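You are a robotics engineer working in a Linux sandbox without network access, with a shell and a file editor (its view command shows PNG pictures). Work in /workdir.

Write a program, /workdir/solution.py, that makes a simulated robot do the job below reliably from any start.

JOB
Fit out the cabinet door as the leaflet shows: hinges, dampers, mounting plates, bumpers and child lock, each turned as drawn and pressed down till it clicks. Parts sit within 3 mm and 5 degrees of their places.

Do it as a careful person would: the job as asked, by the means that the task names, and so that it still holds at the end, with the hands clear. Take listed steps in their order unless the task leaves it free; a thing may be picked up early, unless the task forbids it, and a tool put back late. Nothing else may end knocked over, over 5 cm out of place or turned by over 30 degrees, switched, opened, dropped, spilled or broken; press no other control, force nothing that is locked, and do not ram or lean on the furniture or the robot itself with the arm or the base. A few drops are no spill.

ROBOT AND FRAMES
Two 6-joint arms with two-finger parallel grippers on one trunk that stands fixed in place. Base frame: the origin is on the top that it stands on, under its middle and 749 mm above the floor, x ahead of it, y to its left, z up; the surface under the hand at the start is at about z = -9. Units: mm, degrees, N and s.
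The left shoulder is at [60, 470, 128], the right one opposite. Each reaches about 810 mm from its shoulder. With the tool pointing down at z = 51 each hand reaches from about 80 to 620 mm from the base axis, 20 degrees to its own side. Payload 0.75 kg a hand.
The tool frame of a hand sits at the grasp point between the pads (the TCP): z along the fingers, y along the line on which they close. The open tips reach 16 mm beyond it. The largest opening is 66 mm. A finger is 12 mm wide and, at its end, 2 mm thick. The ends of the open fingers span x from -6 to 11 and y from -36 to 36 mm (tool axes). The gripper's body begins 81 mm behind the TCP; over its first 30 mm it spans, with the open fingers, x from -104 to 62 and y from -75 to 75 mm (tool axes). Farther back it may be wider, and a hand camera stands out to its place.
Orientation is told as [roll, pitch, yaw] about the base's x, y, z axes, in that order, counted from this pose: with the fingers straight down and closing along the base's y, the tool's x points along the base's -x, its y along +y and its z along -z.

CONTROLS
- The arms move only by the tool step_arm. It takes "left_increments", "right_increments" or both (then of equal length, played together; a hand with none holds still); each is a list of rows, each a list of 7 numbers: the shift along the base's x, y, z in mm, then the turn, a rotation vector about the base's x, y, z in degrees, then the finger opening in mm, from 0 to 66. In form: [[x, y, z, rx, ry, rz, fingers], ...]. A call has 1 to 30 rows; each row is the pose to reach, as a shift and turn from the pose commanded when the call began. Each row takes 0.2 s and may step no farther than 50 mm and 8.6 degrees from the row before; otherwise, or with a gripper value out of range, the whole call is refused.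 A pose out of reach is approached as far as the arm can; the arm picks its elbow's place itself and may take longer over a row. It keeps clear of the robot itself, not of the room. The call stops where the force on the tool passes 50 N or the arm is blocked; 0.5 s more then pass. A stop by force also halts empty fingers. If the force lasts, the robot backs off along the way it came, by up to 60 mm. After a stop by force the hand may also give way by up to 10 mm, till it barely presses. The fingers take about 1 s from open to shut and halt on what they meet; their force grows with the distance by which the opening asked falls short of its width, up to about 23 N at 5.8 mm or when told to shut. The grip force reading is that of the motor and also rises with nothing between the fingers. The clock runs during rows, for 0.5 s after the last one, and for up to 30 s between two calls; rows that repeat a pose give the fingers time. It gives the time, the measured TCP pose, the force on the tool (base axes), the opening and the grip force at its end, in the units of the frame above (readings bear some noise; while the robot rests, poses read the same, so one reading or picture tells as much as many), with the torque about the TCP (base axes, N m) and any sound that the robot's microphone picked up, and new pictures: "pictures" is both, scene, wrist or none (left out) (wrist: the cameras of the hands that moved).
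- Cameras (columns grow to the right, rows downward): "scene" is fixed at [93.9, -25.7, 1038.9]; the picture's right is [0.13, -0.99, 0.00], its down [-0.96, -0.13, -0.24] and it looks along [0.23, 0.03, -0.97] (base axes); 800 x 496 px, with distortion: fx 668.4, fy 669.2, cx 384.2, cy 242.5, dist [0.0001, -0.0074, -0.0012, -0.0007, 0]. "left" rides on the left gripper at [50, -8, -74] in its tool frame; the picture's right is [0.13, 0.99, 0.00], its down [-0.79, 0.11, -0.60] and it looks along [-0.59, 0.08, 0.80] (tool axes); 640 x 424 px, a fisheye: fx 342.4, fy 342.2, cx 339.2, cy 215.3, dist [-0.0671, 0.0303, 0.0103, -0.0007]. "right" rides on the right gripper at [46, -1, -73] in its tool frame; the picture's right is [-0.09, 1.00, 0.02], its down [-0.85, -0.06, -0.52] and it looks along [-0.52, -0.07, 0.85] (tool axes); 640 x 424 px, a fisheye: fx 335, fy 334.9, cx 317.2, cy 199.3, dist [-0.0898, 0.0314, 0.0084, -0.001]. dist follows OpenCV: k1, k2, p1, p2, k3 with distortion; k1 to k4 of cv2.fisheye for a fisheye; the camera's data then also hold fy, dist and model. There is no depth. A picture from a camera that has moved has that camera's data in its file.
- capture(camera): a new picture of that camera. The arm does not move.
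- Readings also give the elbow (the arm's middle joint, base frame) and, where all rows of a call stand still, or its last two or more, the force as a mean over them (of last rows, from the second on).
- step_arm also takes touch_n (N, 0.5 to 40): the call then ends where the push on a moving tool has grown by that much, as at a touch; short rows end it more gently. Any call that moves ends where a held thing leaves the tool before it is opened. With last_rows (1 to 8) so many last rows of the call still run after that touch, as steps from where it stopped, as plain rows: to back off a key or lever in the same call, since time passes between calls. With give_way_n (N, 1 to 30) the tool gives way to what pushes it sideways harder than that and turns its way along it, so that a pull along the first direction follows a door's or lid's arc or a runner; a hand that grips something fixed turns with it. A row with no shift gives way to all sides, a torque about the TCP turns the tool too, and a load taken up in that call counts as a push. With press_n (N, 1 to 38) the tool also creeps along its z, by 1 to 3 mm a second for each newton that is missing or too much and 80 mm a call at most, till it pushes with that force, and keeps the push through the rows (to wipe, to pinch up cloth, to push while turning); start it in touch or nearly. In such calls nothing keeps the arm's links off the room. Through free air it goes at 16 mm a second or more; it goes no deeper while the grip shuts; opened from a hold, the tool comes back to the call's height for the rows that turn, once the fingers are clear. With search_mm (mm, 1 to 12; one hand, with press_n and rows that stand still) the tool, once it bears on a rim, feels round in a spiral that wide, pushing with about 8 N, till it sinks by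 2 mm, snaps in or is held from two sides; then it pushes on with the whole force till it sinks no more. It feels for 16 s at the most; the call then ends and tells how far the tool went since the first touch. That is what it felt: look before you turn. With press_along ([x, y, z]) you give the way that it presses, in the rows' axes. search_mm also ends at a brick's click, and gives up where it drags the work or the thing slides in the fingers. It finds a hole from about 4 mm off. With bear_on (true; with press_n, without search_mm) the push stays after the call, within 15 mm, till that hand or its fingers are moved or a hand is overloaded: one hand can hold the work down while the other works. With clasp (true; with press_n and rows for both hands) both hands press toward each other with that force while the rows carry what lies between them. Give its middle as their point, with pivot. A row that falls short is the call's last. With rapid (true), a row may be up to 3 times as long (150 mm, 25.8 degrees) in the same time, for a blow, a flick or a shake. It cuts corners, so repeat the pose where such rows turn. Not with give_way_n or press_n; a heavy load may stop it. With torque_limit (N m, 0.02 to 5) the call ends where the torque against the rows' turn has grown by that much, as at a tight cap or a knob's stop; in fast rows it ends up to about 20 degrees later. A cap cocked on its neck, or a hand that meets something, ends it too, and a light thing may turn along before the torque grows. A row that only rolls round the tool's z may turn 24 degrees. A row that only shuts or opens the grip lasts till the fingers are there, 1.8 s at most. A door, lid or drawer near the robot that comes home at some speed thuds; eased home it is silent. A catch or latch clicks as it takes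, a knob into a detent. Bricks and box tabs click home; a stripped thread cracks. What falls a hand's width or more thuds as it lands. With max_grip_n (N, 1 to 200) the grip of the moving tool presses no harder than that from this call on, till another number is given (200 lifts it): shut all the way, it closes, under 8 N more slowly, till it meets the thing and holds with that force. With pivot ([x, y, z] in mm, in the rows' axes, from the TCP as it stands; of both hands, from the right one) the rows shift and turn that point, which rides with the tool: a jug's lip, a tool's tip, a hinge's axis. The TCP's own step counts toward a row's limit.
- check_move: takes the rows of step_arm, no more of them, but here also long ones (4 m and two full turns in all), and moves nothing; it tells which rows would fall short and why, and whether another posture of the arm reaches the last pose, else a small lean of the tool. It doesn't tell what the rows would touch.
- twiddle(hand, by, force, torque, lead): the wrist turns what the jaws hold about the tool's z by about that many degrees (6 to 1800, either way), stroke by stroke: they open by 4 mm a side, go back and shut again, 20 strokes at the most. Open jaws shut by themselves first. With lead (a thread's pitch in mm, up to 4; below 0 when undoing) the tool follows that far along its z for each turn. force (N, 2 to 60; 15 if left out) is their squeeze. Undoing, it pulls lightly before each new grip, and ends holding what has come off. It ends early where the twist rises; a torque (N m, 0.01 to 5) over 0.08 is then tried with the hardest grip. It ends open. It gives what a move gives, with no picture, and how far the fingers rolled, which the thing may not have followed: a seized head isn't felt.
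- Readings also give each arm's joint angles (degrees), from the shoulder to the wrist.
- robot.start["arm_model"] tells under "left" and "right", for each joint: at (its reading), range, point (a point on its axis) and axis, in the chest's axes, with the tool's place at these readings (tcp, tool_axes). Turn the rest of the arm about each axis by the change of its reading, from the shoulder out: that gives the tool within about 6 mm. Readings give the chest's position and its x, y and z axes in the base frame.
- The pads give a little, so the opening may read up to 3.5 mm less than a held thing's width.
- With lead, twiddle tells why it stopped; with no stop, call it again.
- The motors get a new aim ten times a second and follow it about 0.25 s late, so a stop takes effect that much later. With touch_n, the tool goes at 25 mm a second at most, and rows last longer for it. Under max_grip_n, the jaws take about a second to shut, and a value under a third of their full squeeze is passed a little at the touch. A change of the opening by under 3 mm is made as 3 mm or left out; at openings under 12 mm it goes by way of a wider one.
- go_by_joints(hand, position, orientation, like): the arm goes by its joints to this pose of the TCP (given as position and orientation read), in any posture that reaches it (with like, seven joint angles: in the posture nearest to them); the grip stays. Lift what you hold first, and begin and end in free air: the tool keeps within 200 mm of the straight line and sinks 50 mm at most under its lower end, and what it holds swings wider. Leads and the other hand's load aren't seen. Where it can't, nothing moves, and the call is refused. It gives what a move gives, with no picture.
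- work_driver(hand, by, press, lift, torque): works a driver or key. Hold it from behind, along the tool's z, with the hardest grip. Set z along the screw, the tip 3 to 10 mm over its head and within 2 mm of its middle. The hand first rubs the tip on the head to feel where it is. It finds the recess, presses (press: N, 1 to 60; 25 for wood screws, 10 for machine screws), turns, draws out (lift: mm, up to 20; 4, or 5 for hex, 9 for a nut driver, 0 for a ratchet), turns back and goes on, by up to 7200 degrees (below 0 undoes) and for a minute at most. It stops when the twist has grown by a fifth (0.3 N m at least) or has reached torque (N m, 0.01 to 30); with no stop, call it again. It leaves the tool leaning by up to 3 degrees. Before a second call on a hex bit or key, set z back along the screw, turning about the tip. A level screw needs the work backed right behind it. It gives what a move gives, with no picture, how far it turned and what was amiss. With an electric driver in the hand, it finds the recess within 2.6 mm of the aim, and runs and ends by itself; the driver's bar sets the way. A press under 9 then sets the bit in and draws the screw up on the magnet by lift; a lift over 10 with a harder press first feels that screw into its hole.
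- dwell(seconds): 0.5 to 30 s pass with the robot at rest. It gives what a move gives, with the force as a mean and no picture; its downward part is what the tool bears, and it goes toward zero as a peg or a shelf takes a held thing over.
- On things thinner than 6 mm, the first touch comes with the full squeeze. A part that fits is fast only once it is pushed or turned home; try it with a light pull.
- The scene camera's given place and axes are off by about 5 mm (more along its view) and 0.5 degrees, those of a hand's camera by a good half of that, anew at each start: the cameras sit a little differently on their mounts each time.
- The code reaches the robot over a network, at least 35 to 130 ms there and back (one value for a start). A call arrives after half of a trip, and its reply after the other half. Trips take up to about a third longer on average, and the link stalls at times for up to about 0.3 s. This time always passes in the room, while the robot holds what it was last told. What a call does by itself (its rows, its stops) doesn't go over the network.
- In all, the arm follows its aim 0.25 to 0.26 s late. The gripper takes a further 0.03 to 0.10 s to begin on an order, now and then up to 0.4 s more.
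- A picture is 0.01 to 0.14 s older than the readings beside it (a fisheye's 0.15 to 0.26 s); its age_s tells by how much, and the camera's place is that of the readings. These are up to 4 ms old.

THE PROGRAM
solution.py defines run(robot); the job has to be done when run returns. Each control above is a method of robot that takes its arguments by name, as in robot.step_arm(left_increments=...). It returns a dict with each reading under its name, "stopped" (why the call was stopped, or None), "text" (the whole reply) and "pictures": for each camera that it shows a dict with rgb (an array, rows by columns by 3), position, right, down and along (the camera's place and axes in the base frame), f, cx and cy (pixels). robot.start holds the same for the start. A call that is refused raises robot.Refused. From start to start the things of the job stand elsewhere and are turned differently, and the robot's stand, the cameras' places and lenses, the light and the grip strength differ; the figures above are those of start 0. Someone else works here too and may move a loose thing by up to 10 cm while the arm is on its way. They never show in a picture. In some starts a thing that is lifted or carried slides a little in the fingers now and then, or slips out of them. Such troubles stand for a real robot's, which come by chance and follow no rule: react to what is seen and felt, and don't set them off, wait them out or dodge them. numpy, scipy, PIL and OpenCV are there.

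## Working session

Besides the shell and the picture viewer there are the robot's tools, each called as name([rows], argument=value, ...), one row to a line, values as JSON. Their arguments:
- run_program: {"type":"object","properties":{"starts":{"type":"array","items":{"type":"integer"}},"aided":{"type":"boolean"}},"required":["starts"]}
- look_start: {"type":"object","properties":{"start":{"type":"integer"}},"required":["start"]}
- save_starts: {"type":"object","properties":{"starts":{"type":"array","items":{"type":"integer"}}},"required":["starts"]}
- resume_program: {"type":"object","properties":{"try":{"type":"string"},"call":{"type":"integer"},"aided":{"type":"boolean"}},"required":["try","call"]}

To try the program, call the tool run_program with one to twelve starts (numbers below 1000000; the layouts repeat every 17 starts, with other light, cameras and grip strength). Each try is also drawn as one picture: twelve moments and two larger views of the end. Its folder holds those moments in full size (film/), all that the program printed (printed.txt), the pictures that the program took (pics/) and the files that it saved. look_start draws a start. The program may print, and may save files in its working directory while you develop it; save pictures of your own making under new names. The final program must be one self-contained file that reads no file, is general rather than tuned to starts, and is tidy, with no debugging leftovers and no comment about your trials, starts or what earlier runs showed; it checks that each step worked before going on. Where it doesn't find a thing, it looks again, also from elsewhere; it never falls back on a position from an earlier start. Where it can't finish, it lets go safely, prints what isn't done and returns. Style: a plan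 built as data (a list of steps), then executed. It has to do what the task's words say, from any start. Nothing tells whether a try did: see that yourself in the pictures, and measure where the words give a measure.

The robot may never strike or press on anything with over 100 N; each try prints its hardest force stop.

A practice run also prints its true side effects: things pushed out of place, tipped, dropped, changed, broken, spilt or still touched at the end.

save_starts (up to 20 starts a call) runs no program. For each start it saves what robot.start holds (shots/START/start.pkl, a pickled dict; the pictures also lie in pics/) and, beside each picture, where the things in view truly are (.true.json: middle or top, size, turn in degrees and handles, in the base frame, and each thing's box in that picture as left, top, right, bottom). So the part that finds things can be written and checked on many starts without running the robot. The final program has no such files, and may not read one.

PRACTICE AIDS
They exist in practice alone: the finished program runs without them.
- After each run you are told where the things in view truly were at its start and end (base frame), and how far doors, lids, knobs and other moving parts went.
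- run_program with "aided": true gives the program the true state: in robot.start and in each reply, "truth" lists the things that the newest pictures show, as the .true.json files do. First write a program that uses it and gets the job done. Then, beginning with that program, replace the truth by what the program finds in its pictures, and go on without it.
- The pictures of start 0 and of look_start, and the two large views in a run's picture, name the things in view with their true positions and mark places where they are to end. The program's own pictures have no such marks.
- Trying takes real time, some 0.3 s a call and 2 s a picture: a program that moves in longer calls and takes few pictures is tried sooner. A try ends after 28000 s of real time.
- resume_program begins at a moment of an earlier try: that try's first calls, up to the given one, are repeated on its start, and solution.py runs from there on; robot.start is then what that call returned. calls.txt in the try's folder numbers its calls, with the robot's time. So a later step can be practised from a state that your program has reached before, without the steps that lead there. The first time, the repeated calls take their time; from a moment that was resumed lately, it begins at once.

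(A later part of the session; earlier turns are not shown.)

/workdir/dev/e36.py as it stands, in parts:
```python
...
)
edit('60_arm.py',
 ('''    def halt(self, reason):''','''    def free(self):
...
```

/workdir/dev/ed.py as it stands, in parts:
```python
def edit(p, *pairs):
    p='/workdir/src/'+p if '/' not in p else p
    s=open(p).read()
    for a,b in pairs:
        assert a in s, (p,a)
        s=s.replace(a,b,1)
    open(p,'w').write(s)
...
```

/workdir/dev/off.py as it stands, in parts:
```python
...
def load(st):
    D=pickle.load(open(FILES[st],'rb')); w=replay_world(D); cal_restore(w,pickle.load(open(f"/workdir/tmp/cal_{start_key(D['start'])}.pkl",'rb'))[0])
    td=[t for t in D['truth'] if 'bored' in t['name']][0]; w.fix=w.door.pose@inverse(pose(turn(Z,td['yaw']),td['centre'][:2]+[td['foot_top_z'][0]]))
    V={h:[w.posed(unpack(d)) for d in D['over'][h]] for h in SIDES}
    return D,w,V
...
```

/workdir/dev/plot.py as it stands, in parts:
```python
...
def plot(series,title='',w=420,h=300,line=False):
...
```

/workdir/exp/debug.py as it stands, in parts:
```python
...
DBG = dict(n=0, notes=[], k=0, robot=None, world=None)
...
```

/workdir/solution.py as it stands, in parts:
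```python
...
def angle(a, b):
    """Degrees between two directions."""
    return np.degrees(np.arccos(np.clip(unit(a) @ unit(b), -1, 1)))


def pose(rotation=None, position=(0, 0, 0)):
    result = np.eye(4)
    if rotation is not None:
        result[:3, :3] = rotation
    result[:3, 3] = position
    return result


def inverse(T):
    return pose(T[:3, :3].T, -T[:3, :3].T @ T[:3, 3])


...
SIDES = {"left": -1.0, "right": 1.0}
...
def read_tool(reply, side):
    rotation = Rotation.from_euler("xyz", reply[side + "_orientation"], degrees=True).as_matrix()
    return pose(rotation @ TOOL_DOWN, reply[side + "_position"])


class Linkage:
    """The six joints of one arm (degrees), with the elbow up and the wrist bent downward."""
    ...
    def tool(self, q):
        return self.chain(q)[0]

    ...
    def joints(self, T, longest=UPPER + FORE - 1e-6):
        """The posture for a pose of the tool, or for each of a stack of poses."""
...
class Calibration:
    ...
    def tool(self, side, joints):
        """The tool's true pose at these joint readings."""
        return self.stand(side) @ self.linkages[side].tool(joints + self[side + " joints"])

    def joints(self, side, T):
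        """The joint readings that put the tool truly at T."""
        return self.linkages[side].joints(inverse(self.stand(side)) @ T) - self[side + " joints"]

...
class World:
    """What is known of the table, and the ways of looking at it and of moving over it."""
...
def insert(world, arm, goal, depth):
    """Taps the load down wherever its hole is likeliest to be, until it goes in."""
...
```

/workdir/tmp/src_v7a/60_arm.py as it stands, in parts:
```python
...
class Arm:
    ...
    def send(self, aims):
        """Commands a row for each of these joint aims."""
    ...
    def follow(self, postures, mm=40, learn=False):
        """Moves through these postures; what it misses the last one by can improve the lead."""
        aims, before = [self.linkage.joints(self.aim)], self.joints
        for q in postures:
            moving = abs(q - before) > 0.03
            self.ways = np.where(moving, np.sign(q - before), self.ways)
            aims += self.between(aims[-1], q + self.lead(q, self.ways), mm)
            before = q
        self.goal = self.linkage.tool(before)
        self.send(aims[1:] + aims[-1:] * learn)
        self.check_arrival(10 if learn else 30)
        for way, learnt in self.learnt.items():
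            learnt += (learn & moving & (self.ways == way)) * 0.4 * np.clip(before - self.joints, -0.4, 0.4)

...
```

```bash
cd /workdir && export OMP_NUM_THREADS=1 OPENBLAS_NUM_THREADS=1; cat > dev/j1.py <<'E'
import sys, json, glob, os, numpy as np
sys.path.insert(0,'/workdir')
from solution import *
np.set_printoptions(precision=1, suppress=True, linewidth=200)
run=sys.argv[1]; a,b=int(sys.argv[2]),int(sys.argv[3])
def cam(f):
    j=json.load(open(f)); R=Rotation.from_matrix(np.array([j[k] for k in ('right','down','along')]).T).as_matrix(); return pose(R,j['position'])
num=lambda f:int(os.path.basename(f).split('_')[0])
fs=[f for f in sorted(glob.glob(f'/workdir/runs/{run}/pics/*.json'), key=num) if num(f)>0]
import pickle
st=pickle.load(open(f'/workdir/shots/{run.split("start")[1]}/start.pkl','rb'))
br={s:inverse(read_tool(st,s))@cam(f'/workdir/runs/{run}/pics/000_{s}.json') for s in SIDES}
calls=[l.split() for l in open(f'/workdir/runs/{run}/calls.txt')]
print(len(fs), sum(c[3]=='capture' for c in calls))
i=0; t0=0; pend=[]
for c in calls:
    n,t=int(c[0]),float(c[1])
    if c[3]=='capture':
        f=fs[i]; i+=1; side=f.split('_')[-1][:-5]; T=cam(f)@inverse(br[side])
        if a<=n<=b: print('    ',' '.join(pend)); print(n,'pic',num(f),side,T[:3,3],Linkage(side).joints(T),'tilt %.0f'%angle(T[:3,2],-Z))
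        pend=[]
    else: pend.append('%s%.1f'%(c[3][0].upper(),t-t0))
    t0=t
E
python dev/j1.py 033_start370 420 530; python dev/j1.py 033_start370 995 1075
```

```text
322 322
     S2.8 D1.1
420 pic 464 right [502.   34.2 112.5] [  58.    47.5   50.4  -42.3   53.  -120. ] tilt 48
     S1.2 S1.0 S1.1 S1.3 S1.6 S0.9 S0.8 S0.9 S1.1 S1.0 S1.1 S1.2 S1.3 S1.1 S1.8 S1.1 S1.0 S1.5 S1.5 S1.8 D1.2
442 pic 487 right [501.5  40.6 115.2] [  58.4   48.    49.5  -43.4   52.5 -119.6] tilt 49
     D1.7
444 pic 489 right [501.5  40.6 115.2] [  58.4   48.    49.5  -43.4   52.5 -119.6] tilt 49
     S2.3 D1.1
447 pic 492 right [499.1  34.7 201.9] [  59.4   41.2   49.4  -48.1   54.4 -120.2] tilt 57
     S2.6 D1.2 D1.1
451 pic 496 right [497.1  36.6 101.7] [  59.5   45.3   60.5  -57.1   45.2 -104.3] tilt 56
     S1.9 S1.8 D1.2 S2.6 G0.9 D1.2
458 pic 503 right [498.4  33.9 146.9] [  58.9   43.4   53.7  -47.5   51.4 -117.6] tilt 53
     S2.3 D1.1
461 pic 506 right [498.2  37.6 203.9] [  59.1   42.3   45.7  -44.    56.4 -123.3] tilt 55
     S2.3 D1.1 D1.2
465 pic 510 right [499.7  36.3 106.3] [  59.2   45.7   58.3  -54.5   46.7 -107.5] tilt 55
     S1.6 S1.1 S1.6 S1.9 D1.1 S2.9 G0.9 D1.1
474 pic 520 right [500.4  51.5 200.1] [  59.7   43.8   45.3  -46.9   53.1 -118.7] tilt 58
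     S7.0 S4.8 D1.2 D1.1
479 pic 525 right [143.4  11.5 179.6] [62.4 23.5 79.4 49.1 82.  80.2] tilt 48
     S2.6 D1.1 D1.2
483 pic 529 right [145.8  11.7  70.6] [62.  31.9 87.8 52.3 72.1 64.4] tilt 49
     S1.2 S1.3 S1.0 S1.3 S0.9 S1.0 S1.5 S1.9 S5.2 S5.7 S2.9 D1.1 D1.2
497 pic 544 left [159.1   2.5 123.6] [  76.6   23.    78.1    3.5   75.7 -132.1] tilt 5
     S2.5 D1.2
500 pic 547 left [159.4  23.4 125.1] [ 76.   18.9  84.1   3.4  73.7 -72.9] tilt 5
     S4.2 D1.1 D1.2
504 pic 551 left [152.8  31.7 126.8] [70.3 18.2 86.7 18.3 74.9  8.2] tilt 18
     S5.4 D1.1
507 pic 554 left [137.3  -8.2 124.2] [ 79.3  24.4  75.8   3.8  76.8 155.2] tilt 5
     S7.3 D1.1
510 pic 558 left [157.    6.4 136.4] [ 69.2  39.5  52.9  22.8 108.   41.5] tilt 30
     S1.7 D1.2
513 pic 561 left [155.7   6.2  82. ] [ 69.3  41.6  59.7  22.2 100.2  38. ] tilt 31
     S1.1 S1.0 S1.1 S1.0 S1.1 S1.1 S1.0 S1.8 S2.3 D1.1
524 pic 572 left [140.5  16.4  88.4] [70.5 37.5 65.8 22.5 97.6 38.6] tilt 31
322 322
     S5.0 D1.1 D1.1
995 pic 1055 right [ 448.4 -269.6   83.5] [ 29.6  18.5  93.3  -5.6  66.6 132.9] tilt 5
     S14.0 D1.1 D1.1
999 pic 1059 right [ 528.5 -263.3  138.9] [ 19.7  56.1  18.3  12.5 122.9  21.7] tilt 21
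     S2.6 D1.1
1002 pic 1062 right [ 483.3 -289.1   34.1] [ 20.   56.9  42.6   8.1 117.5  17.4] tilt 38
     S1.7 S1.0 S1.1 S1.0 S1.1 S1.1 S1.0 S1.5 S2.4 D1.2
1013 pic 1074 right [ 468.2 -282.3   62.9] [ 20.6  49.4  50.9  10.1 114.6  19.6] tilt 36
     S8.1 S2.0 D1.2
1017 pic 1078 right [233.3 -38.8 145.6] [ 57.9   2.2 117.2  56.5  29.7 -81.2] tilt 48
     S3.0 D1.1
1020 pic 1081 right [232.7 -40.7  35.1] [  58.1   15.9  123.8   93.5   23.8 -122.4] tilt 47
     S2.0 D1.1 S2.7 G0.9 D1.2
1026 pic 1087 right [243.9  -9.6 131.1] [ 59.    8.3 113.4  63.3  26.3 -89.7] tilt 50
     S5.2 D1.1
1029 pic 1090 right [226.5  64.5 149.7] [ 58.7  43.7  47.7  42.8  91.1 -96.9] tilt 43
     S2.7 D1.2 D1.1
1033 pic 1094 right [220.1  66.3  31.4] [  59.    49.7   60.2   45.5   78.  -107.3] tilt 44
     S1.6 D1.1 S2.9 G0.9 D1.2
1039 pic 1100 right [238.5  77.8 115.5] [ 58.3  46.5  49.1  43.3  85.2 -99.6] tilt 43
     S6.4 D1.1
1042 pic 1103 right [389.3  96.3 146.7] [ 52.7  38.8  58.7  33.7  47.5 -56.4] tilt 46
     S2.8 D1.2
1045 pic 1106 right [383.7  99.4  53.2] [ 53.   44.5  66.5  43.6  37.4 -69.3] tilt 46
     S1.7 D1.1 S3.0 G0.9 D1.1
1051 pic 1112 right [394.6 106.9 142.7] [ 52.2  41.5  55.5  37.1  47.5 -60.5] tilt 48
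     S5.1 D1.2
1054 pic 1115 right [371.7 113.5 160.5] [ 70.   38.3  59.6 -41.   45.2  53.3] tilt 51
     S3.0 D1.2
1057 pic 1118 right [375.3 110.1  65.8] [ 69.7  44.   67.7 -53.1  36.4  69.1] tilt 51
     S2.1 S1.7 D1.2 D1.1 S3.1 G0.8 D1.2
1065 pic 1127 right [388.2 117.5 154.1] [ 69.7  40.8  58.4 -48.5  44.   61.4] tilt 55
     S7.5 D1.1
1068 pic 1130 right [ 177.7 -123.1  145.7] [ 58.2 -15.9 136.9  58.8  28.9 -83.9] tilt 48
     S3.1 D1.1
1071 pic 1133 right [ 173.  -122.1   39.9] [  58.8    2.   144.8  108.4   26.3 -138.3] tilt 48
```

```bash
cd /workdir && export OMP_NUM_THREADS=1 OPENBLAS_NUM_THREADS=1; python dev/j1.py 033_start370 1 420 | grep right | tail -42; sed -n 1,60p src/74_survey.py | grep -n "def overflight" -A22
```

```text
63 pic 78 right [412.2 -88.7 209. ] [ 49.   43.3  26.7  -5.  113.5   0.5] tilt 6
66 pic 82 right [ 532.2 -246.9  195.1] [ 27.1  46.   24.6  -5.3 114.6   0.2] tilt 7
69 pic 85 right [ 485.8 -524.4  198.6] [-4.7 16.9 73.2 -5.5 94.4 -0.1] tilt 7
73 pic 90 right [ 477.1 -356.   197.2] [17.8 17.5 72.6 -5.3 94.3  0.3] tilt 7
76 pic 93 right [ 404.4 -206.   195.5] [39.8 18.1 72.1 -5.2 94.6  0.2] tilt 7
79 pic 97 right [ 286.  -104.6  199. ] [60.6 17.1 72.8 -5.  94.8  0. ] tilt 7
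82 pic 100 right [141.5 -45.8 199.9] [81.3 17.5 72.  -4.7 95.  -0.2] tilt 7
86 pic 105 right [ 115.  -148.   199.3] [83.4 -3.1 99.4 -5.  88.2  0.2] tilt 7
89 pic 108 right [ 258.9 -214.2  199.1] [ 55.4  -3.6 100.1  -5.3  88.    0.3] tilt 7
92 pic 112 right [ 355.6 -337.4  197.2] [ 27.6  -3.3 100.1  -5.5  88.2   0.6] tilt 7
95 pic 115 right [ 383.6 -491.2  197.4] [ -0.4  -3.5 100.3  -5.5  87.8   0.2] tilt 7
99 pic 119 right [ 258.5 -562.7  199.5] [-19.8 -23.5 119.1  -5.7  88.9   0.9] tilt 7
102 pic 123 right [ 279.2 -436.4  198.2] [ 13.5 -22.8 118.8  -5.3  88.7   0.3] tilt 7
105 pic 126 right [ 222.5 -319.7  198.3] [ 47.4 -22.9 118.8  -5.1  88.8   0. ] tilt 7
108 pic 129 right [ 111.5 -251.9  199.1] [ 81.1 -22.4 118.3  -4.9  88.7  -0.3] tilt 7
165 pic 193 right [ 332.1 -291.    80.1] [  36.3    0.1  119.6   -5.6   59.2 -131. ] tilt 5
168 pic 196 right [ 317.3 -313.7   80. ] [ 34.3  -4.2 124.8  -5.3  58.3 -48.1] tilt 5
171 pic 200 right [ 294.8 -298.7   80.4] [ 39.1  -6.4 127.1  -5.2  57.6  46.5] tilt 5
174 pic 203 right [ 305.7 -275.3   78.3] [ 41.4  -1.9 122.4  -5.6  58.3 134. ] tilt 5
309 pic 347 right [165.8  38.6 190. ] [ 80.2  44.1  29.1  -5.5 112.4 -48.8] tilt 8
312 pic 350 right [354.1 -41.5 188.9] [ 57.6  44.3  29.   -5.8 112.5 -48.9] tilt 8
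315 pic 353 right [ 492.9 -183.8  189.3] [ 35.7  43.7  30.1  -6.2 111.9 -49. ] tilt 8
319 pic 358 right [ 487.2 -461.6  193.2] [  4.1  17.   74.3  -6.5  93.9 -49. ] tilt 8
322 pic 361 right [ 453.2 -300.5  190.6] [ 26.1  17.7  73.8  -6.1  94.4 -49.1] tilt 8
325 pic 364 right [ 363.2 -162.   189.3] [ 48.2  18.3  73.1  -5.9  94.2 -49.1] tilt 8
328 pic 367 right [232.7 -74.6 196.1] [ 69.1  17.9  72.3  -5.8  95.  -49.3] tilt 8
332 pic 371 right [ 219.  -185.2  193.7] [ 64.4  -2.6 100.   -5.8  87.9 -49. ] tilt 8
335 pic 374 right [ 332.6 -297.   193.5] [ 36.2  -3.2 100.8  -6.1  87.7 -49. ] tilt 8
338 pic 377 right [ 380.3 -445.1  196.5] [  8.3  -3.9 100.9  -6.2  87.8 -48.7] tilt 8
342 pic 382 right [ 268.9 -533.4  195.6] [-11.  -23.2 119.7  -6.5  88.7 -48.3] tilt 8
345 pic 385 right [ 270.7 -403.5  194.6] [ 23.  -22.4 119.3  -6.   88.6 -48.2] tilt 8
348 pic 388 right [ 199.6 -295.1  197.3] [ 56.6 -22.4 118.7  -5.9  88.5 -48.5] tilt 8
352 pic 392 right [  78.8 -245.9  198.6] [ 90.1 -22.3 118.3  -5.5  88.6 -49.2] tilt 7
385 pic 427 right [ 455.1 -145.8  122.7] [ 41.2  20.5  84.1  -5.5  58.2 133. ] tilt 18
389 pic 432 right [ 470.2 -179.2  116.1] [31.4 31.7 65.8 10.1 83.9 36.3] tilt 10
392 pic 435 right [ 475.1 -176.7  122.6] [ 37.4  31.4  64.5  -5.6  83.5 -20.4] tilt 6
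396 pic 439 right [ 481.4 -172.8  123.6] [  37.3   21.6   82.    -6.4   59.7 -105.1] tilt 18
399 pic 442 right [ 449.8 -148.2  134.7] [  48.3   10.9  105.2  -44.2   33.6 -118.8] tilt 44
403 pic 446 right [ 449.3 -148.4  106. ] [  48.2   13.3  108.1  -50.5   29.5 -111.6] tilt 44
414 pic 458 right [ 473.2 -148.2  117.8] [  46.3   15.1  103.2  -48.    31.  -115.6] tilt 45
417 pic 461 right [494.4  37.5 196.2] [  58.5   47.4   33.8  -35.1   66.5 -133.2] tilt 47
420 pic 464 right [502.   34.2 112.5] [  58.    47.5   50.4  -42.3   53.  -120. ] tilt 48
```

```bash
cd /workdir && cat dev/ed.py; python - <<'E'
import sys; sys.path.insert(0,'dev')
from ed import *
edit('60_arm.py',("""        self.send(aims[1:] + aims[-1:] * learn)
""","""        self.send(aims[1:] + aims[-1:] * learn)
        trace(self, aims, before, learn)  #D
"""))
E
cat >> exp/debug.py <<'E'
@functools.cache
def TRACE(): return open('trace.txt', 'w')
def trace(arm, aims, goal, learn):
    r = DBG['robot']
    if not r: return
    A = np.array(aims); f = lambda v: ' '.join('%.2f' % x for x in v)
    odd = [l for l in arm.reply['text'].splitlines() if l.split(':')[0].split('_')[0] not in ('t', 'left', 'right', 'chest position', 'chest axes')]
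    print(r.n, arm.side, int(learn), len(aims), f(goal), f(arm.joints), f(aims[-1]), f(arm.ways), f(arm.learnt[1]), f(arm.learnt[-1]), f(A.min(0)), f(A.max(0)), '#', *odd, file=TRACE(), flush=True)
E
./build.sh dev; cat src/72_calibrate.py | sed -n 60,126p; grep -n "def overflight" -A22 src/74_survey.py
```

```text
def edit(p, *pairs):
    p='/workdir/src/'+p if '/' not in p else p
    s=open(p).read()
    for a,b in pairs:
        assert a in s, (p,a)
        s=s.replace(a,b,1)
    open(p,'w').write(s)
def between(p, a, b, new):
    p='/workdir/src/'+p if '/' not in p else p
    s=open(p).read(); i=s.index(a); j=s.index(b,i) if b else len(s)
    open(p,'w').write(s[:i]+new+s[j:])
2439 solution.py

def calibrate(world, arm):
    """Finds the door and learns the arm's errors by looking at it from many postures."""
    stances = [(300, 0, 10, 0), (250, 80, 0, 0), (270, 100, 30, 20), (230, 20, 25, 30),
               (340, -20, 35, 0), (230, -30, 20, -30), (270, -110, 30, -15), (250, -75, 0, 0)]
    views = []

    def look(target, distance, yaw, lean, roll):
        for share in np.linspace(0, 1, 11):
            q = arm.solve(viewpoint(world, arm, target + share * 120 * X, distance, yaw, lean, (1 - share) * roll))
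            q = world.aloft(arm, arm.raised(q, 0), world.CRUISE + 15)
            if world.clearance(placed(world.cloud(arm), arm.pose_at(q))) >= 25:
                break
        world.travel(arm, q)
        views.append(world.look(arm))
        return views[-1]

    places = [(320, 20, 0), (220, 0, 0), (420, 0, 0), (320, -200 * SIDES[arm.side], 0)]
    for target in [world.door.centre] + places if world.door else places:
        view = look(target, *stances[0])
        fit_mount(world.calibration, views)
        fit = spot_door(world, world.posed(view))
        if fit.score > 0.6 and fit.support > 80:
            break
    else:
        raise Trouble("the door is not to be seen")
    name = world.name_of(world.door) if world.door else world.add_slab("door", fit.pose)
    for stance in stances[1:]:
        look(fit.pose[:3, 3], *stance)
    fit_mount(world.calibration, views)
    for view in map(world.posed, views):
        door = world.door
        guess = swung(door.shape, door.pose, view)
        fits = [spot_door(world, view), fit_shape(door.shape, guess, [view], stiffness(10, 3), (12, 8, 5, 3, 2))]
        fit = max((fit for fit in fits if apart(fit.pose, door.pose)[1] < 20), key=lambda fit: fit.support, default=None)
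        if fit and fit.score > 0.55:
            world.sight(view, name, fit)
    return views


def verify_calibration(world, views):
    """Checks that the door shows where it should in nearly all of each arm's views, as the fingers do."""
    for side in SIDES:
        fits = [fit_shape(world.door.shape, world.door.pose, [view], stiffness(0.3, 0.1), (3, 2)) for view in views if view.side == side]
        say("verify", *("%.2f" % fit.score for fit in fits))  #D
        if sum(fit.score > 0.5 for fit in fits) < 7 or abs(world.calibration[side + " mount"]).max() > 1.2:
            raise Trouble(f"the door's pictures from the {side} hand do not agree")


def overflight(world, arm):
    """Pictures from above of all of the table that the arm reaches, from other places with each survey."""
    swing, twist = ((0, 0), (8, 50), (-8, -50))[len(world.surveys) % 3]
    rings = [(520, (70, 48, 26)), (425, (-6, 16, 38, 59, 80)), (320, (82, 54, 26, -2)), (215, (-22, 12, 46, 80))]
    views = []
    if arm.load is None:
        arm.opening = 66.0
    for radius, bearings in rings:
        for bearing in bearings:
            facing = turn(Z, (bearing + swing) * SIDES[arm.side])
            place = np.r_[(arm.linkage.shoulder + radius * facing[:, 0])[:2], world.table + 200]
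            T = pose(facing @ turn(Y, 6) @ turn(Z, twist) @ TOOL_DOWN, place)
            if world.clearance(placed(world.cloud(arm), T)) >= 25:
                world.travel(arm, arm.raised(arm.solve(T), 0))
                views.append(world.look(arm))
    return views
```

run_program(starts=[370,353,371,373], aided=true)

```text
start 370: the program ran to its end; ended at 2193 s after 1440 calls; force stops 0; side effects: none; picture: runs/035_start370/film.png
truly, at the start (base frame, mm): bored cabinet door middle [399.0, 99.0, 9.0], turned -80.0 degrees; cup hinge middle [406.0, 367.0, 52.0], turned -91.0 degrees; cup hinge middle [479.0, -162.0, 52.0], turned -77.0 degrees; hinge damper middle [311.0, 256.0, 9.0], turned 107.0 degrees; hinge damper middle [445.0, -293.0, 9.0], turned 91.0 degrees; mounting plate middle [349.0, 392.0, 50.0], turned 81.0 degrees; mounting plate middle [425.0, -199.0, 50.0], turned 103.0 degrees; door bumper middle [209.0, 351.0, 5.0], turned -1.0 degrees; door bumper middle [309.0, -298.0, 5.0], turned -54.0 degrees; child lock middle [266.0, -185.0, 12.0], turned 103.0 degrees; second hinge board middle [411.0, -175.0, 17.0], turned -79.0 degrees; door leaflet middle [638.0, 135.0, 123.0], turned -85.0 degrees; first hinge board middle [337.0, 368.0, 17.0], turned -91.0 degrees
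truly, at the end (base frame, mm): bored cabinet door middle [399.0, 99.0, 9.0], turned -80.0 degrees; cup hinge middle [478.0, 208.0, 49.0], turned -80.0 degrees; cup hinge middle [512.0, 25.0, 49.0], turned -79.0 degrees; hinge damper middle [467.0, 206.0, 28.0], turned -79.0 degrees; hinge damper middle [501.0, 23.0, 28.0], turned -80.0 degrees; mounting plate middle [503.0, 213.0, 70.0], turned -80.0 degrees; mounting plate middle [537.0, 29.0, 70.0], turned -79.0 degrees; door bumper middle [274.0, 215.0, 21.0], turned -120.0 degrees; door bumper middle [324.0, -54.0, 21.0], turned -60.0 degrees; child lock middle [312.0, 83.0, 36.0], turned -80.0 degrees; first hinge board middle [337.0, 368.0, 17.0], turned -91.0 degrees; second hinge board middle [411.0, -175.0, 17.0], turned -79.0 degrees
fit the second damper: the damper has been moved
fit the second damper: the damper is not where it was
fit the child lock: the lock has slid in the fingers
fit the child lock: the lock has slid in the fingers
The door is fitted out.

start 353: the program ran to its end; ended at 2135 s after 1445 calls; force stops 0; side effects: none; picture: runs/035_start353/film.png
truly, at the start (base frame, mm): bored cabinet door middle [399.0, 99.0, 9.0], turned -80.0 degrees; cup hinge middle [406.0, 367.0, 52.0], turned -91.0 degrees; cup hinge middle [479.0, -162.0, 52.0], turned -77.0 degrees; hinge damper middle [312.0, 256.0, 9.0], turned 107.0 degrees; hinge damper middle [445.0, -293.0, 9.0], turned 91.0 degrees; mounting plate middle [349.0, 392.0, 50.0], turned 81.0 degrees; mounting plate middle [425.0, -199.0, 50.0], turned 103.0 degrees; door bumper middle [209.0, 351.0, 5.0], turned -1.0 degrees; door bumper middle [309.0, -298.0, 5.0], turned -54.0 degrees; child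 lock middle [266.0, -185.0, 12.0], turned 103.0 degrees; second hinge board middle [411.0, -175.0, 17.0], turned -79.0 degrees; door leaflet middle [638.0, 135.0, 123.0], turned -85.0 degrees; first hinge board middle [337.0, 368.0, 17.0], turned -91.0 degrees
truly, at the end (base frame, mm): bored cabinet door middle [398.0, 99.0, 9.0], turned -79.0 degrees; cup hinge middle [477.0, 208.0, 49.0], turned -79.0 degrees; cup hinge middle [511.0, 25.0, 49.0], turned -79.0 degrees; hinge damper middle [466.0, 206.0, 28.0], turned -78.0 degrees; hinge damper middle [500.0, 23.0, 28.0], turned -80.0 degrees; mounting plate middle [502.0, 213.0, 70.0], turned -80.0 degrees; mounting plate middle [537.0, 30.0, 70.0], turned -79.0 degrees; door bumper middle [273.0, 215.0, 21.0], turned 14.0 degrees; door bumper middle [324.0, -55.0, 21.0], turned -60.0 degrees; child lock middle [312.0, 82.0, 36.0], turned -79.0 degrees; first hinge board middle [337.0, 368.0, 17.0], turned -91.0 degrees; second hinge board middle [411.0, -175.0, 17.0], turned -79.0 degrees
fit the first hinge: the hinge has slid in the fingers
fit the second damper: the damper does not meet the rim of its hole
fit the second damper: the damper has slid in the fingers
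The door is fitted out.

start 371: the program ran to its end; ended at 2017 s after 1393 calls; force stops 0; side effects: none; picture: runs/035_start371/film.png
truly, at the start (base frame, mm): bored cabinet door middle [292.0, 43.0, 9.0], turned -10.0 degrees; cup hinge middle [448.0, 277.0, 22.0], turned -144.0 degrees; cup hinge middle [401.0, -348.0, 10.0], turned 124.0 degrees; hinge damper middle [400.0, 290.0, 28.0], turned 0.0 degrees; hinge damper middle [236.0, -132.0, 12.0], turned -133.0 degrees; mounting plate middle [300.0, 331.0, 49.0], turned 155.0 degrees; mounting plate middle [309.0, -275.0, 49.0], turned 92.0 degrees; door bumper middle [243.0, 360.0, 6.0], turned -170.0 degrees; door bumper middle [158.0, -274.0, 6.0], turned -160.0 degrees; child lock middle [124.0, -327.0, 12.0], turned -79.0 degrees; first hinge board middle [355.0, 314.0, 17.0], turned -21.0 degrees; second hinge board middle [281.0, -240.0, 17.0], turned -83.0 degrees; door leaflet middle [583.0, -48.0, 129.0], turned -90.0 degrees
truly, at the end (base frame, mm): bored cabinet door middle [292.0, 44.0, 9.0], turned -9.0 degrees; cup hinge middle [218.0, 153.0, 48.0], turned -9.0 degrees; cup hinge middle [397.0, 123.0, 48.0], turned -9.0 degrees; hinge damper middle [395.0, 112.0, 28.0], turned -9.0 degrees; hinge damper middle [216.0, 142.0, 28.0], turned -9.0 degrees; mounting plate middle [222.0, 178.0, 68.0], turned -9.0 degrees; mounting plate middle [401.0, 148.0, 68.0], turned -10.0 degrees; door bumper middle [407.0, -75.0, 20.0], turned -68.0 degrees; door bumper middle [145.0, -31.0, 20.0], turned 17.0 degrees; child lock middle [278.0, -40.0, 35.0], turned -10.0 degrees; first hinge board middle [355.0, 314.0, 17.0], turned -21.0 degrees; second hinge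 board middle [281.0, -240.0, 17.0], turned -83.0 degrees
The door is fitted out.

start 373: the program ran to its end; ended at 2180 s after 1433 calls; force stops 0; side effects: none; picture: runs/035_start373/film.png
truly, at the start (base frame, mm): bored cabinet door middle [328.0, 83.0, 10.0], turned -180.0 degrees; cup hinge middle [369.0, 341.0, 51.0], turned -79.0 degrees; cup hinge middle [435.0, -114.0, 20.0], turned 24.0 degrees; hinge damper middle [279.0, 435.0, 10.0], turned 176.0 degrees; hinge damper middle [363.0, -321.0, 10.0], turned -17.0 degrees; mounting plate middle [315.0, 379.0, 49.0], turned 97.0 degrees; mounting plate middle [309.0, -241.0, 49.0], turned 114.0 degrees; door bumper middle [301.0, 228.0, 7.0], turned -93.0 degrees; door bumper middle [296.0, -320.0, 8.0], turned -155.0 degrees; child lock middle [220.0, -268.0, 38.0], turned -82.0 degrees; second hinge board middle [287.0, -219.0, 18.0], turned -82.0 degrees; first hinge board middle [304.0, 332.0, 18.0], turned -82.0 degrees; door leaflet middle [582.0, -51.0, 123.0], turned -92.0 degrees
truly, at the end (base frame, mm): bored cabinet door middle [325.0, 82.0, 10.0], turned -180.0 degrees; cup hinge middle [415.0, -11.0, 48.0], turned -180.0 degrees; cup hinge middle [237.0, -12.0, 48.0], turned -179.0 degrees; hinge damper middle [237.0, -2.0, 28.0], turned 180.0 degrees; hinge damper middle [415.0, 0.0, 28.0], turned -179.0 degrees; mounting plate middle [415.0, -36.0, 68.0], turned 179.0 degrees; mounting plate middle [237.0, -37.0, 68.0], turned -179.0 degrees; door bumper middle [455.0, 179.0, 21.0], turned 80.0 degrees; door bumper middle [194.0, 178.0, 21.0], turned 111.0 degrees; child lock middle [325.0, 166.0, 36.0], turned -180.0 degrees; first hinge board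 middle [304.0, 332.0, 18.0], turned -82.0 degrees; second hinge board middle [287.0, -219.0, 18.0], turned -82.0 degrees
fit the first hinge: the hinge has slid in the fingers
fit the second damper: the damper is not where it was
The door is fitted out.
```

```bash
cd /workdir && export OMP_NUM_THREADS=1 OPENBLAS_NUM_THREADS=1; for d in runs/035_*; do echo $d; cut -d'#' -f2 $d/trace.txt | sed 's/[0-9.-]\+/N/g' | sort | uniq -c | sort -rn | head -8 | cut -c1-300; done; cat dev/plot.py | head -40
cat > dev/t1.py <<'E'
import sys, numpy as np
np.set_printoptions(precision=1, suppress=True, linewidth=220)
def load(run):
    out={'left':[], 'right':[]}
    for l in open(f'/workdir/runs/{run}/trace.txt'):
        w=l.split('#')[0].split(); out[w[1]].append([float(x) for x in w[:1]+w[2:]])
    R={}
    for s,v in out.items():
        v=np.array(v); R[s]=dict(n=v[:,0],learn=v[:,1],rows=v[:,2],**{k:v[:,3+6*i:9+6*i] for i,k in enumerate('goal q aim ways up down lo hi'.split())})
    return R
if __name__=='__main__':
  for run in sys.argv[1:]:
    for s,d in load(run).items():
        print(run,s,len(d['n']),'max|up|',abs(d['up']).max(0),'max|down|',abs(d['down']).max(0),'lo',d['lo'].min(0),'hi',d['hi'].max(0))
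E
python dev/t1.py 035_start370 035_start353 035_start371 035_start373
```

```text
runs/035_start353
    418  left joints allow a turn about the tool's z of: [N, N]
    175  right joints allow a turn about the tool's z of: [N, N]
runs/035_start370
    380  left joints allow a turn about the tool's z of: [N, N]
    191  right joints allow a turn about the tool's z of: [N, N]
runs/035_start371
    330  left joints allow a turn about the tool's z of: [N, N]
    252  right joints allow a turn about the tool's z of: [N, N]
      1  right hand out of reach, approached as far as the arm can: row N (row N: the arm would meet the robot's body; short by N mm and N degrees) right joints allow a turn about the tool's z of: [N, N]
runs/035_start373
    352  left joints allow a turn about the tool's z of: [N, N]
    254  right joints allow a turn about the tool's z of: [N, N]
import numpy as np, cv2
COL=[(200,0,0),(0,140,0),(0,0,220),(200,120,0),(160,0,160),(0,150,150),(90,90,90)]
def plot(series,title='',w=420,h=300,line=False):
    im=np.full((h,w,3),255,np.uint8); A=np.vstack([np.c_[x,y] for x,y in series if len(x)]); lo,hi=A.min(0),A.max(0); pad=(hi-lo)*.05+1e-6; lo=lo-pad; hi=hi+pad
    f=lambda p:(int(40+(p[0]-lo[0])/(hi[0]-lo[0])*(w-45)),int(h-20-(p[1]-lo[1])/(hi[1]-lo[1])*(h-35)))
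    for k in (0,1):
        st=10**np.floor(np.log10((hi[k]-lo[k])/2.5)); st*= 5 if (hi[k]-lo[k])/st>15 else 2 if (hi[k]-lo[k])/st>8 else 1
        for t in np.arange(np.ceil(lo[k]/st)*st,hi[k],st):
            a,b=((t,lo[1]),(t,hi[1])) if k==0 else ((lo[0],t),(hi[0],t)); cv2.line(im,f(a),f(b),(225,225,225) if abs(t)>1e-9 else (150,150,150),1)
            cv2.putText(im,'%g'%round(t,6),(f(a)[0]-8,h-5) if k==0 else (1,f(a)[1]+4),0,.35,(0,0,0),1)
    for (x,y),c in zip(series,COL*9):
        P=[f(p) for p in zip(x,y)]
        for p in P: cv2.circle(im,p,2,c,-1)
        if line and P: cv2.polylines(im,[np.array(P)],False,c,1)
    cv2.putText(im,title,(45,12),0,.45,(0,0,0),1); return im
035_start370 left 380 max|up| [0.2 0.2 0.5 0.3 0.1 0.8] max|down| [0.5 0.3 0.4 0.3 0.4 0.3] lo [ -22.9  -33.9   25.1  -49.6   24.4 -156.7] hi [ 89.2  50.9 152.6  67.  112.7 156.8]
035_start370 right 191 max|up| [0.3 0.2 0.4 0.3 0.1 0.5] max|down| [0.1 0.1 0.3 0.3 0.3 0.3] lo [ -20.4  -24.2   24.1  -48.3   27.9 -155.2] hi [ 89.3  54.9 127.2  51.2 120.2 144.2]
035_start353 left 418 max|up| [0.2 0.4 0.7 0.5 0.1 0.9] max|down| [0.5 0.5 0.4 0.6 0.5 0.5] lo [ -23.   -37.5   24.2  -50.9   24.  -157.1] hi [ 81.5  55.5 153.4  60.2 112.9 154.8]
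035_start353 right 175 max|up| [0.1 0.3 0.3 0.3 0.2 0.2] max|down| [0.2 0.3 0.5 0.3 0.3 0.3] lo [ -20.4  -24.1   22.6  -48.4   21.9 -156.2] hi [ 83.5  55.2 127.2 100.  119.3 135.2]
035_start371 left 330 max|up| [0.3 0.3 0.4 0.3 0.3 0.6] max|down| [0.2 0.1 0.6 0.7 0.4 0.4] lo [ -20.2  -29.8   26.1  -87.7   25.  -158.3] hi [ 87.6  56.5 145.7  79.9 112.8 159.4]
035_start371 right 253 max|up| [0.1 0.4 1.3 0.4 0.1 0.3] max|down| [0.3 0.2 0.3 0.2 1.2 0.5] lo [ -21.   -32.5   26.1  -33.7   28.1 -159.3] hi [ 84.3  48.5 150.4  68.  119.4 154.3]
035_start373 left 352 max|up| [0.2 0.6 0.8 0.5 0.4 0.4] max|down| [0.2 0.4 0.7 0.2 0.8 0.7] lo [ -45.   -41.    24.4  -70.2   22.7 -155. ] hi [ 89.4  51.  150.7  57.7 116.6 151.6]
035_start373 right 254 max|up| [0.3 0.4 0.5 0.5 0.2 0.4] max|down| [0.4 0.4 0.3 0.2 0.4 0.5] lo [ -19.7  -24.4   23.5  -35.4   28.8 -167. ] hi [ 89.3  51.1 143.2  76.8 114.5 159.5]
```

```bash
cd /workdir && export OMP_NUM_THREADS=1 OPENBLAS_NUM_THREADS=1; grep "out of reach" runs/035_start371/trace.txt; cat > dev/t2.py <<'E'
import sys; sys.path.insert(0,'/workdir/dev')
from t1 import *; from plot import *
ims=[]
for a in sys.argv[1:]:
    run,s=a.split(':'); d=load(run)[s]; x=np.arange(len(d['n']))
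    ims.append(np.hstack([plot([(x,d[k][:,j]) for j in range(6)],f'{a} {k}',w=600,h=250,line=True) for k in ('up','down')]))
cv2.imwrite('/workdir/tmp/m.png',np.vstack(ims))
E
python dev/t2.py 035_start371:right 035_start373:left 035_start370:right 035_start353:right; ./lg 035_start370 | sed -n 1,60p | cut -c1-220
```

```text
1272 right 1 2 54.64 -15.41 149.94 5.60 53.96 35.92 54.82 -16.31 149.27 5.18 55.43 36.40 54.36 -15.61 150.11 5.81 53.99 35.39 -1.00 1.00 1.00 1.00 -1.00 -1.00 0.00 -0.22 0.25 0.13 0.13 0.15 -0.04 -0.11 -0.05 0.04 0.05 -0.33 54.36 -16.32 149.60 5.57 53.99 35.39 54.88 -15.61 150.11 5.81 55.13 35.61 # right hand out of reach, approached as far as the arm can: row 1 (row 1: the arm would meet the robot's body; short by 5.0 mm and 1.0 degrees) right joints allow a turn about the tool's z of: [0.0, -100.0]
 0 0 ===== find the door and its parts 
 99 58 verify 0.92 0.88 0.88 0.92 0.87 0.93 0.93 0.91 
 99 58 verify 0.88 0.78 0.89 0.83 0.84 0.83 0.81 0.88 
 228 159 bearings scale 1.038 [392 103 10.] 3 66 
 281 172 examine [304 -290 4.] bumper 4 1 0.68/37/41 up [-0.1 1 0 ] 
 314 188 examine [204 358 4.] bumper 4 1 0.53/20/31 up [0.1 1 0 ] 
 314 188 lacking [] 
 314 188 ===== fit the first hinge 
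 332 200 examine [398 372 52.] hinge 4 1 0.61/127/171 up [0 0 1.] off [0.2 0.4 0 -0.1 -0.2 0.1] 
 332 200 plan L18 (395,372)up+0+0+1 t10^ o7 c0.2 > SEAT t9^ o7 c0.3 
 344 207 pick 0.62/44 [0 0.1 0 -0.3 -0.1 0 ] 
 352 214 at [0.6 0 0.1 0.1 0 0 ] [0.6 0.9 3.2] 
 353 215 shut [0.4 -0.1 0.1 -0.2 -0.1 -0.1] [-1.3 0.1 1.7] gap 17.9/18.5 
 357 218 load 0.63/58 gap 17.9 {still 0.63/58}
 357 218 release L19 > SEAT t10^ o7 c0.3 
 363 221 load 0.64/60 gap 17.9 
 366 224 load 0.64/62 gap 17.9 
 376 232 gauge [-0.3 -0.5 0 ] sight -0.99 [-5.5 3.3 6 ] 
 385 240 tap [0 0.] [0.5 -0.2 -1.1] [0.1 -0.1 0.1] [6.8 -3.9 10.8] 
 393 247 tap [-0.5 0.2] [-0.5 0 -4.4] [0.1 -0.1 0 ] [0.7 -0.4 2.4] 
 396 251 down [-0.4 0.4 1.5] [1 0.2 2.5] clicks 0 {0:5.6(0.0,0.2) 0:3.8(-0.0,0.3) 0:2.7(0.2,0.3) 0:1.5(-0.2,0.4)}
 421 266 examine [470 215 50.] hinge 4 1 0.63/139/173 up [0 0 1.] off [-0.1 0 -0.3 0.4 0.3 0.2] 
 435 276 press left tilt 0 [-0.2 -1 -0.1] [0.9 -0.7 10.2] clicks 1 {2:1.0 <heard: snap> 6:-0.1}
 438 278 ===== fit the second hinge 
 470 295 examine [474 -157 52.] hinge 4 1 0.56/91/134 up [0 0 1.] off [0 0.2 -0.1 0.1 0.2 0.4] 
 470 295 plan R18 (471,-157)up+0+0+1 t39^ o7 c0.8 > SEAT t39^ o7 c1.9 
 488 302 pick 0.50/18 [0 -0.2 0 -0.1 0.1 0 ] 
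 496 309 at [0.7 -0.9 0 0.1 0.5 -0.4] [-4.6 -3.8 1.3] 
 497 310 shut [0.5 -0.9 0.8 0.1 0.3 -0.7] [-3.8 -2.5 0.1] gap 17.9/18.5 
 502 314 load 0.61/28 [0 0.3 -0.1 0.8 -0.3 -0.2] gap 17.9 {still 0.55/22}
 502 314 release R19 > SEAT t39^ o7 c1.9 
 508 317 load 0.56/22 gap 17.6 
 512 320 load 0.56/22 gap 17.6 
 521 328 gauge [1.8 0.6 -0.5] sight -1.00 [4.8 8.4 8.1] 
 530 336 tap [0 0.] [0 0.2 -2.1] [0.1 -0.1 -0.2] [0.8 1.9 2.7] 
 533 339 down [-1.1 -0.1 1.2] [1.3 1.6 6.2] clicks 0 {3:9.4(-0.1,0.2) 3:2.6(0.7,-1.1) 3:1.2(0.0,-0.8)}
 570 357 examine [505 30 50.] hinge 4 1 0.61/135/171 up [0 0 1.] off [0 0.3 0.2 0.3 0.7 0.2] 
 598 374 press left tilt 19 [-0.5 0.2 -0.6] [-0.6 2 13.7] clicks 1 {2:0.9 6:1.0 10:0.7 <heard: snap> 14:-0.6}
 602 376 ===== fit the first damper 
 621 388 examine [304 261 10.] damper 4 1 0.56/55/75 up [0 1 0.] off [0.2 0.3 -0.3 1.8 -0.4 0.2] 
 621 388 plan L28 (297,258)up+0+1+0 t2 o7 c1.5 > (142,0)up+0+1+0 t0 o7 c0.9 | L25 t49v o7 c1.7 > (146,3)up+0+0+1 t40^ o7 c0.8 | L25 t9^ o7 c0.3 > SEAT t10^ o7 c0.3 
 636 394 pick 0.57/18 [0 -0.2 0 0 0.1 0.8] 
 644 401 at [-0.1 -0.5 -0.3 -0.1 -0.2 -0.3] [1.8 0 4.1] 
 645 402 shut [1.1 -1.3 1.5 0.2 0.3 -0.2] [-0.5 0.3 3.3] gap 26.9/27.6 
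 650 406 load 0.62/25 [1.3 -0.3 -2.7 -0.2 1.3 0.1] gap 26.9 {still 0.48/12}
 650 406 release L28 > (142,0)up+0+1+0 t1 o7 c0.9 | L25 t49v o7 c1.7 > (146,3)up+0+0+1 t40^ o7 c0.8 | L25 t9^ o7 c0.3 > SEAT t10^ o7 c0.3 
 659 409 load 0.66/29 gap 26.9 
 663 412 load 0.64/27 gap 26.9 
 670 420 down [-0.3 0 -2.1] [0.2 -2.8 10.8] clicks 0 
 697 436 examine [148 4 8.] damper 4 1 0.57/64/91 up [0 1 0.] off [0.8 2.2 -0.4 -0.7 -0.4 0.6] 
 697 436 plan L25 (141,1)up+0+1+0 t49v o7 c1.7 > (146,3)up+0+0+1 t40^ o7 c0.8 | L25 t9^ o7 c0.3 > SEAT t10^ o7 c0.3 
 710 443 pick 0.66/26 [-0.7 -0.5 0 -0.3 0 0.3] 
 717 450 at [1 0.2 -0.2 0 -0.1 -0.2] [-2.2 5.7 2.6] 
 719 451 shut [0.8 0.8 -0.1 -0.1 -0.2 -0.2] [-2.7 3.6 2.6] gap 23.8/24.7 
 723 455 load 0.67/28 [0.1 0 -0.1 0 0.7 -0.6] gap 23.8 {still 0.64/25}
 723 455 release L25 > (147,2)up+0+0+1 t40^ o7 c0.8 | L25 t9^ o7 c0.3 > SEAT t10^ o7 c0.3 
 734 459 load 0.73/34 gap 23.8 
 738 462 load 0.75/34 gap 23.8 {still 0.75/34}
 745 469 down [0.5 -1 0.2] [0.5 -0.1 5.4] clicks 0 
 772 484 examine [148 3 12.] damper 4 1 0.62/70/86 up [0 0 1.] off [0.3 0.7 0.3 1.3 0.5 0 ] 
```

View /workdir/tmp/m.png

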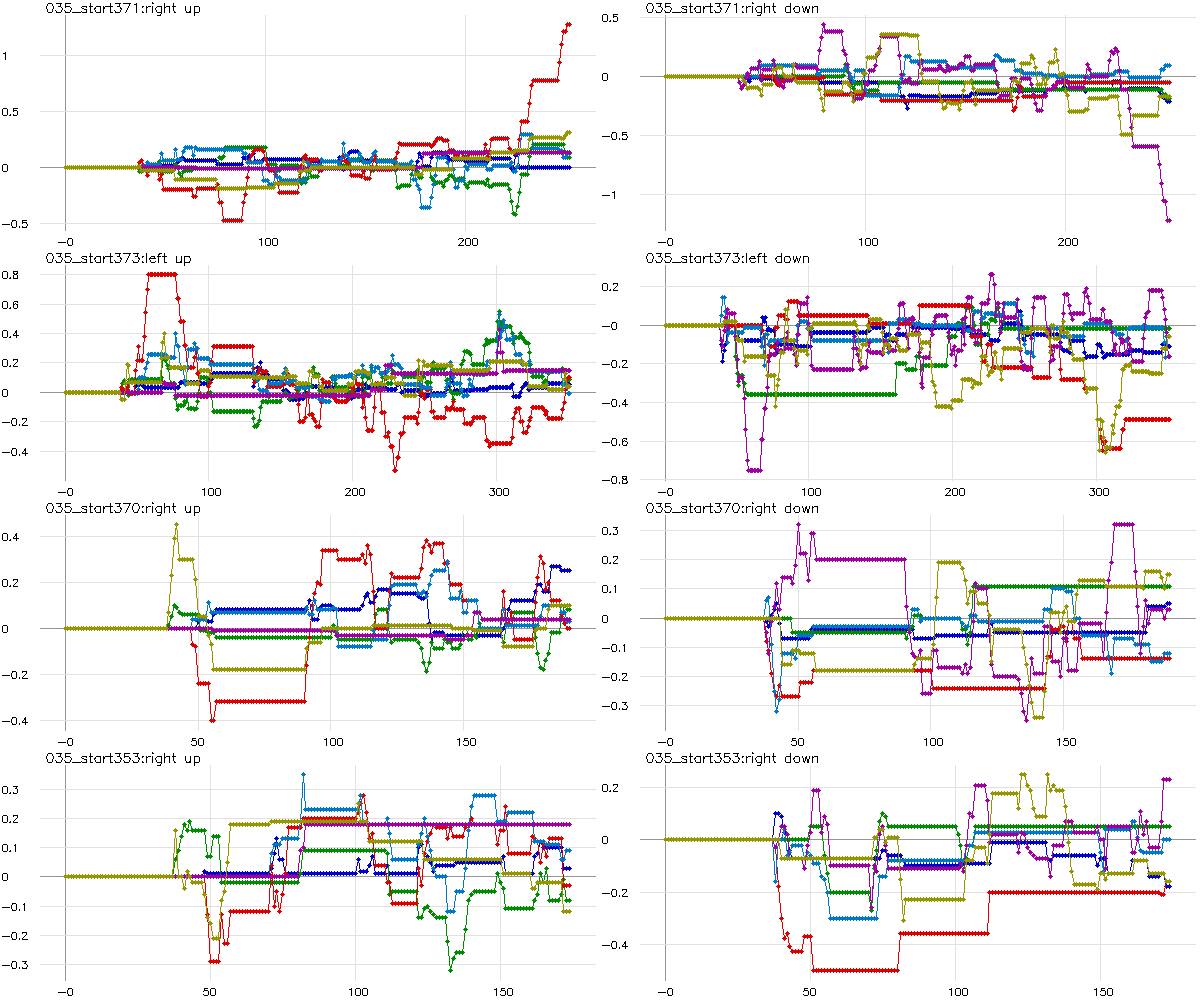

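```bash
cd /workdir && sed -n '248,258p' runs/033_start370/calls.txt; cat src/*.py | grep -v '#D$' > solution.py; cat >> solution.py <<'E'


def run(robot):
    np.set_printoptions(precision=2, suppress=True, linewidth=200)
    L = Linkage("right")
    def show(tag, r):
        T = read_tool(r, "right")
        print(tag, "right off its parked pose by", (T - L.tool(World.PARKED))[:3, 3], L.joints(T) - World.PARKED, "left", r.get("left_position"))
    print(robot.start["text"])
    r = robot.dwell(seconds=2); show("after stop", r)
    for i in range(2):
        p = np.array(r["left_position"]) + [0, 0, 30]
        r = robot.go_by_joints(hand="left", position=p.tolist(), orientation=r["left_orientation"], like=r["left_joint angles"])
        print(r["text"])
        r = robot.dwell(seconds=2); show("after go_by_joints", r)
E
```

```text
248 395.3 s dwell
249 395.5 s capture
250 397.4 s step_arm
251 398.5 s step_arm
252 399.7 s step_arm
253 401.1 s step_arm
254 402.2 s dwell
255 404.3 s step_arm
256 405.2 s go_by_joints
257 406.3 s dwell
258 406.5 s capture
```

resume_program(try="033_start370", call=253)

```text
start 370: the program ran to its end; ended at 411 s after 5 calls; force stops 0; side effects: none; picture: runs/036_start370/film.png
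truly, at the start (base frame, mm): bored cabinet door middle [399.0, 99.0, 9.0], turned -80.0 degrees; cup hinge middle [406.0, 367.0, 52.0], turned -91.0 degrees; cup hinge middle [479.0, -162.0, 52.0], turned -77.0 degrees; hinge damper middle [311.0, 256.0, 9.0], turned 107.0 degrees; hinge damper middle [445.0, -293.0, 9.0], turned 91.0 degrees; mounting plate middle [349.0, 392.0, 50.0], turned 81.0 degrees; mounting plate middle [425.0, -199.0, 50.0], turned 103.0 degrees; door bumper middle [209.0, 351.0, 5.0], turned -1.0 degrees; door bumper middle [309.0, -298.0, 5.0], turned -54.0 degrees; child lock middle [266.0, -185.0, 12.0], turned 103.0 degrees; second hinge board middle [411.0, -175.0, 17.0], turned -79.0 degrees; door leaflet middle [638.0, 135.0, 123.0], turned -85.0 degrees; first hinge board middle [337.0, 368.0, 17.0], turned -91.0 degrees
truly, at the end (base frame, mm): bored cabinet door middle [399.0, 99.0, 9.0], turned -80.0 degrees; cup hinge middle [478.0, 208.0, 50.0], turned -80.0 degrees; cup hinge middle [479.0, -162.0, 52.0], turned -77.0 degrees; hinge damper middle [311.0, 256.0, 9.0], turned 107.0 degrees; hinge damper middle [445.0, -293.0, 9.0], turned 91.0 degrees; mounting plate middle [349.0, 392.0, 50.0], turned 81.0 degrees; mounting plate middle [425.0, -199.0, 50.0], turned 103.0 degrees; door bumper middle [209.0, 351.0, 5.0], turned -1.0 degrees; door bumper middle [309.0, -298.0, 5.0], turned -54.0 degrees; child lock middle [266.0, -185.0, 12.0], turned 103.0 degrees; door leaflet middle [638.0, 135.0, 123.0], turned -85.0 degrees; first hinge board middle [337.0, 368.0, 17.0], turned -91.0 degrees; second hinge board middle [411.0, -175.0, 17.0], turned -79.0 degrees
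1.9, 1.1]
left_ft_torque: [0.06, 0.05, 0.02]
left_finger_gap: 0.0
left_grasp_force: 25.6
left_joint angles: [28.0, 33.9, 0.0, 62.4, 8.8, 87.0, 39.2]
left_elbow: [250.9, 368.1, 343.9]
right_position: [337.6, -495.5, 232.6]
right_orientation: [0.0, 0.1, -5.2]
right_wrist_force: [0.7, -0.5, 0.8]
right_ft_torque: [-0.01, 0.08, -0.01]
right_finger_gap: 65.9
right_grasp_force: 0.0
right_joint angles: [-5.2, -15.1, 0.0, 105.2, 0.0, 90.0, 0.0]
right_elbow: [39.3, -468.0, 432.9]
left joints allow a turn about the tool's z of: [210.0, -130.0]
chest position: [-0.0, -0.1, 128.1]
chest axes: [[1.0, 0.0, 0.0], [0.0, 1.0, 0.0], [0.0, 0.0, 1.0]]
stopped in row 2 (left hand): the held thing left the tool; the commanded pose is now the measured one
after stop right off its parked pose by [-1.49 -1.07 -0.86] [-0.25 -0.2   0.35 -0.   -0.05 -0.05] left [490.7, 207.2, 113.6]
t: 404.6
left_position: [488.0, 208.6, 132.6]
left_orientation: [-3.9, 9.0, 11.4]
left_wrist_force: [-9.3, 5.6, -2.1]
left_ft_torque: [-0.03, -0.07, -0.07]
left_finger_gap: 0.0
left_grasp_force: 26.2
left_joint angles: [27.9, 33.8, 0.0, 59.1, 8.7, 91.7, 39.5]
left_elbow: [250.9, 369.1, 344.0]
right_position: [337.7, -495.5, 232.6]
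right_orientation: [0.0, 0.1, -5.2]
right_wrist_force: [0.4, 0.0, 1.0]
right_ft_torque: [0.04, 0.11, 0.03]
right_finger_gap: 65.9
right_grasp_force: 0.0
right_joint angles: [-5.2, -15.1, 0.0, 105.2, 0.0, 90.0, 0.0]
right_elbow: [39.3, -468.0, 432.9]
chest position: [-0.0, -0.1, 128.1]
chest axes: [[1.0, 0.0, 0.0], [0.0, 1.0, 0.0], [0.0, 0.0, 1.0]]
after go_by_joints right off its parked pose by [-1.49 -1.07 -0.86] [-0.25 -0.2   0.35 -0.   -0.05 -0.05] left [487.8, 209.0, 133.5]
t: 408.2
left_position: [485.5, 210.4, 154.1]
left_orientation: [-3.0, 10.0, 11.3]
left_wrist_force: [-10.2, 6.1, -3.4]
left_ft_torque: [-0.01, -0.07, -0.09]
left_finger_gap: 0.0
left_grasp_force: 26.1
left_joint angles: [27.9, 34.2, 0.0, 54.4, 8.7, 97.3, 40.1]
left_elbow: [252.1, 368.0, 343.1]
right_position: [337.7, -495.5, 232.6]
right_orientation: [0.0, 0.1, -5.2]
right_wrist_force: [1.3, -0.8, 0.4]
right_ft_torque: [0.0, 0.1, 0.02]
right_finger_gap: 65.9
right_grasp_force: 0.1
right_joint angles: [-5.2, -15.1, 0.0, 105.2, 0.0, 90.0, 0.0]
right_elbow: [39.3, -468.0, 432.9]
chest position: [-0.0, -0.1, 128.1]
chest axes: [[1.0, 0.0, 0.0], [0.0, 1.0, 0.0], [0.0, 0.0, 1.0]]
after go_by_joints right off its parked pose by [-1.49 -1.07 -0.86] [-0.25 -0.2   0.35 -0.   -0.05 -0.05] left [485.8, 210.4, 154.8]
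```

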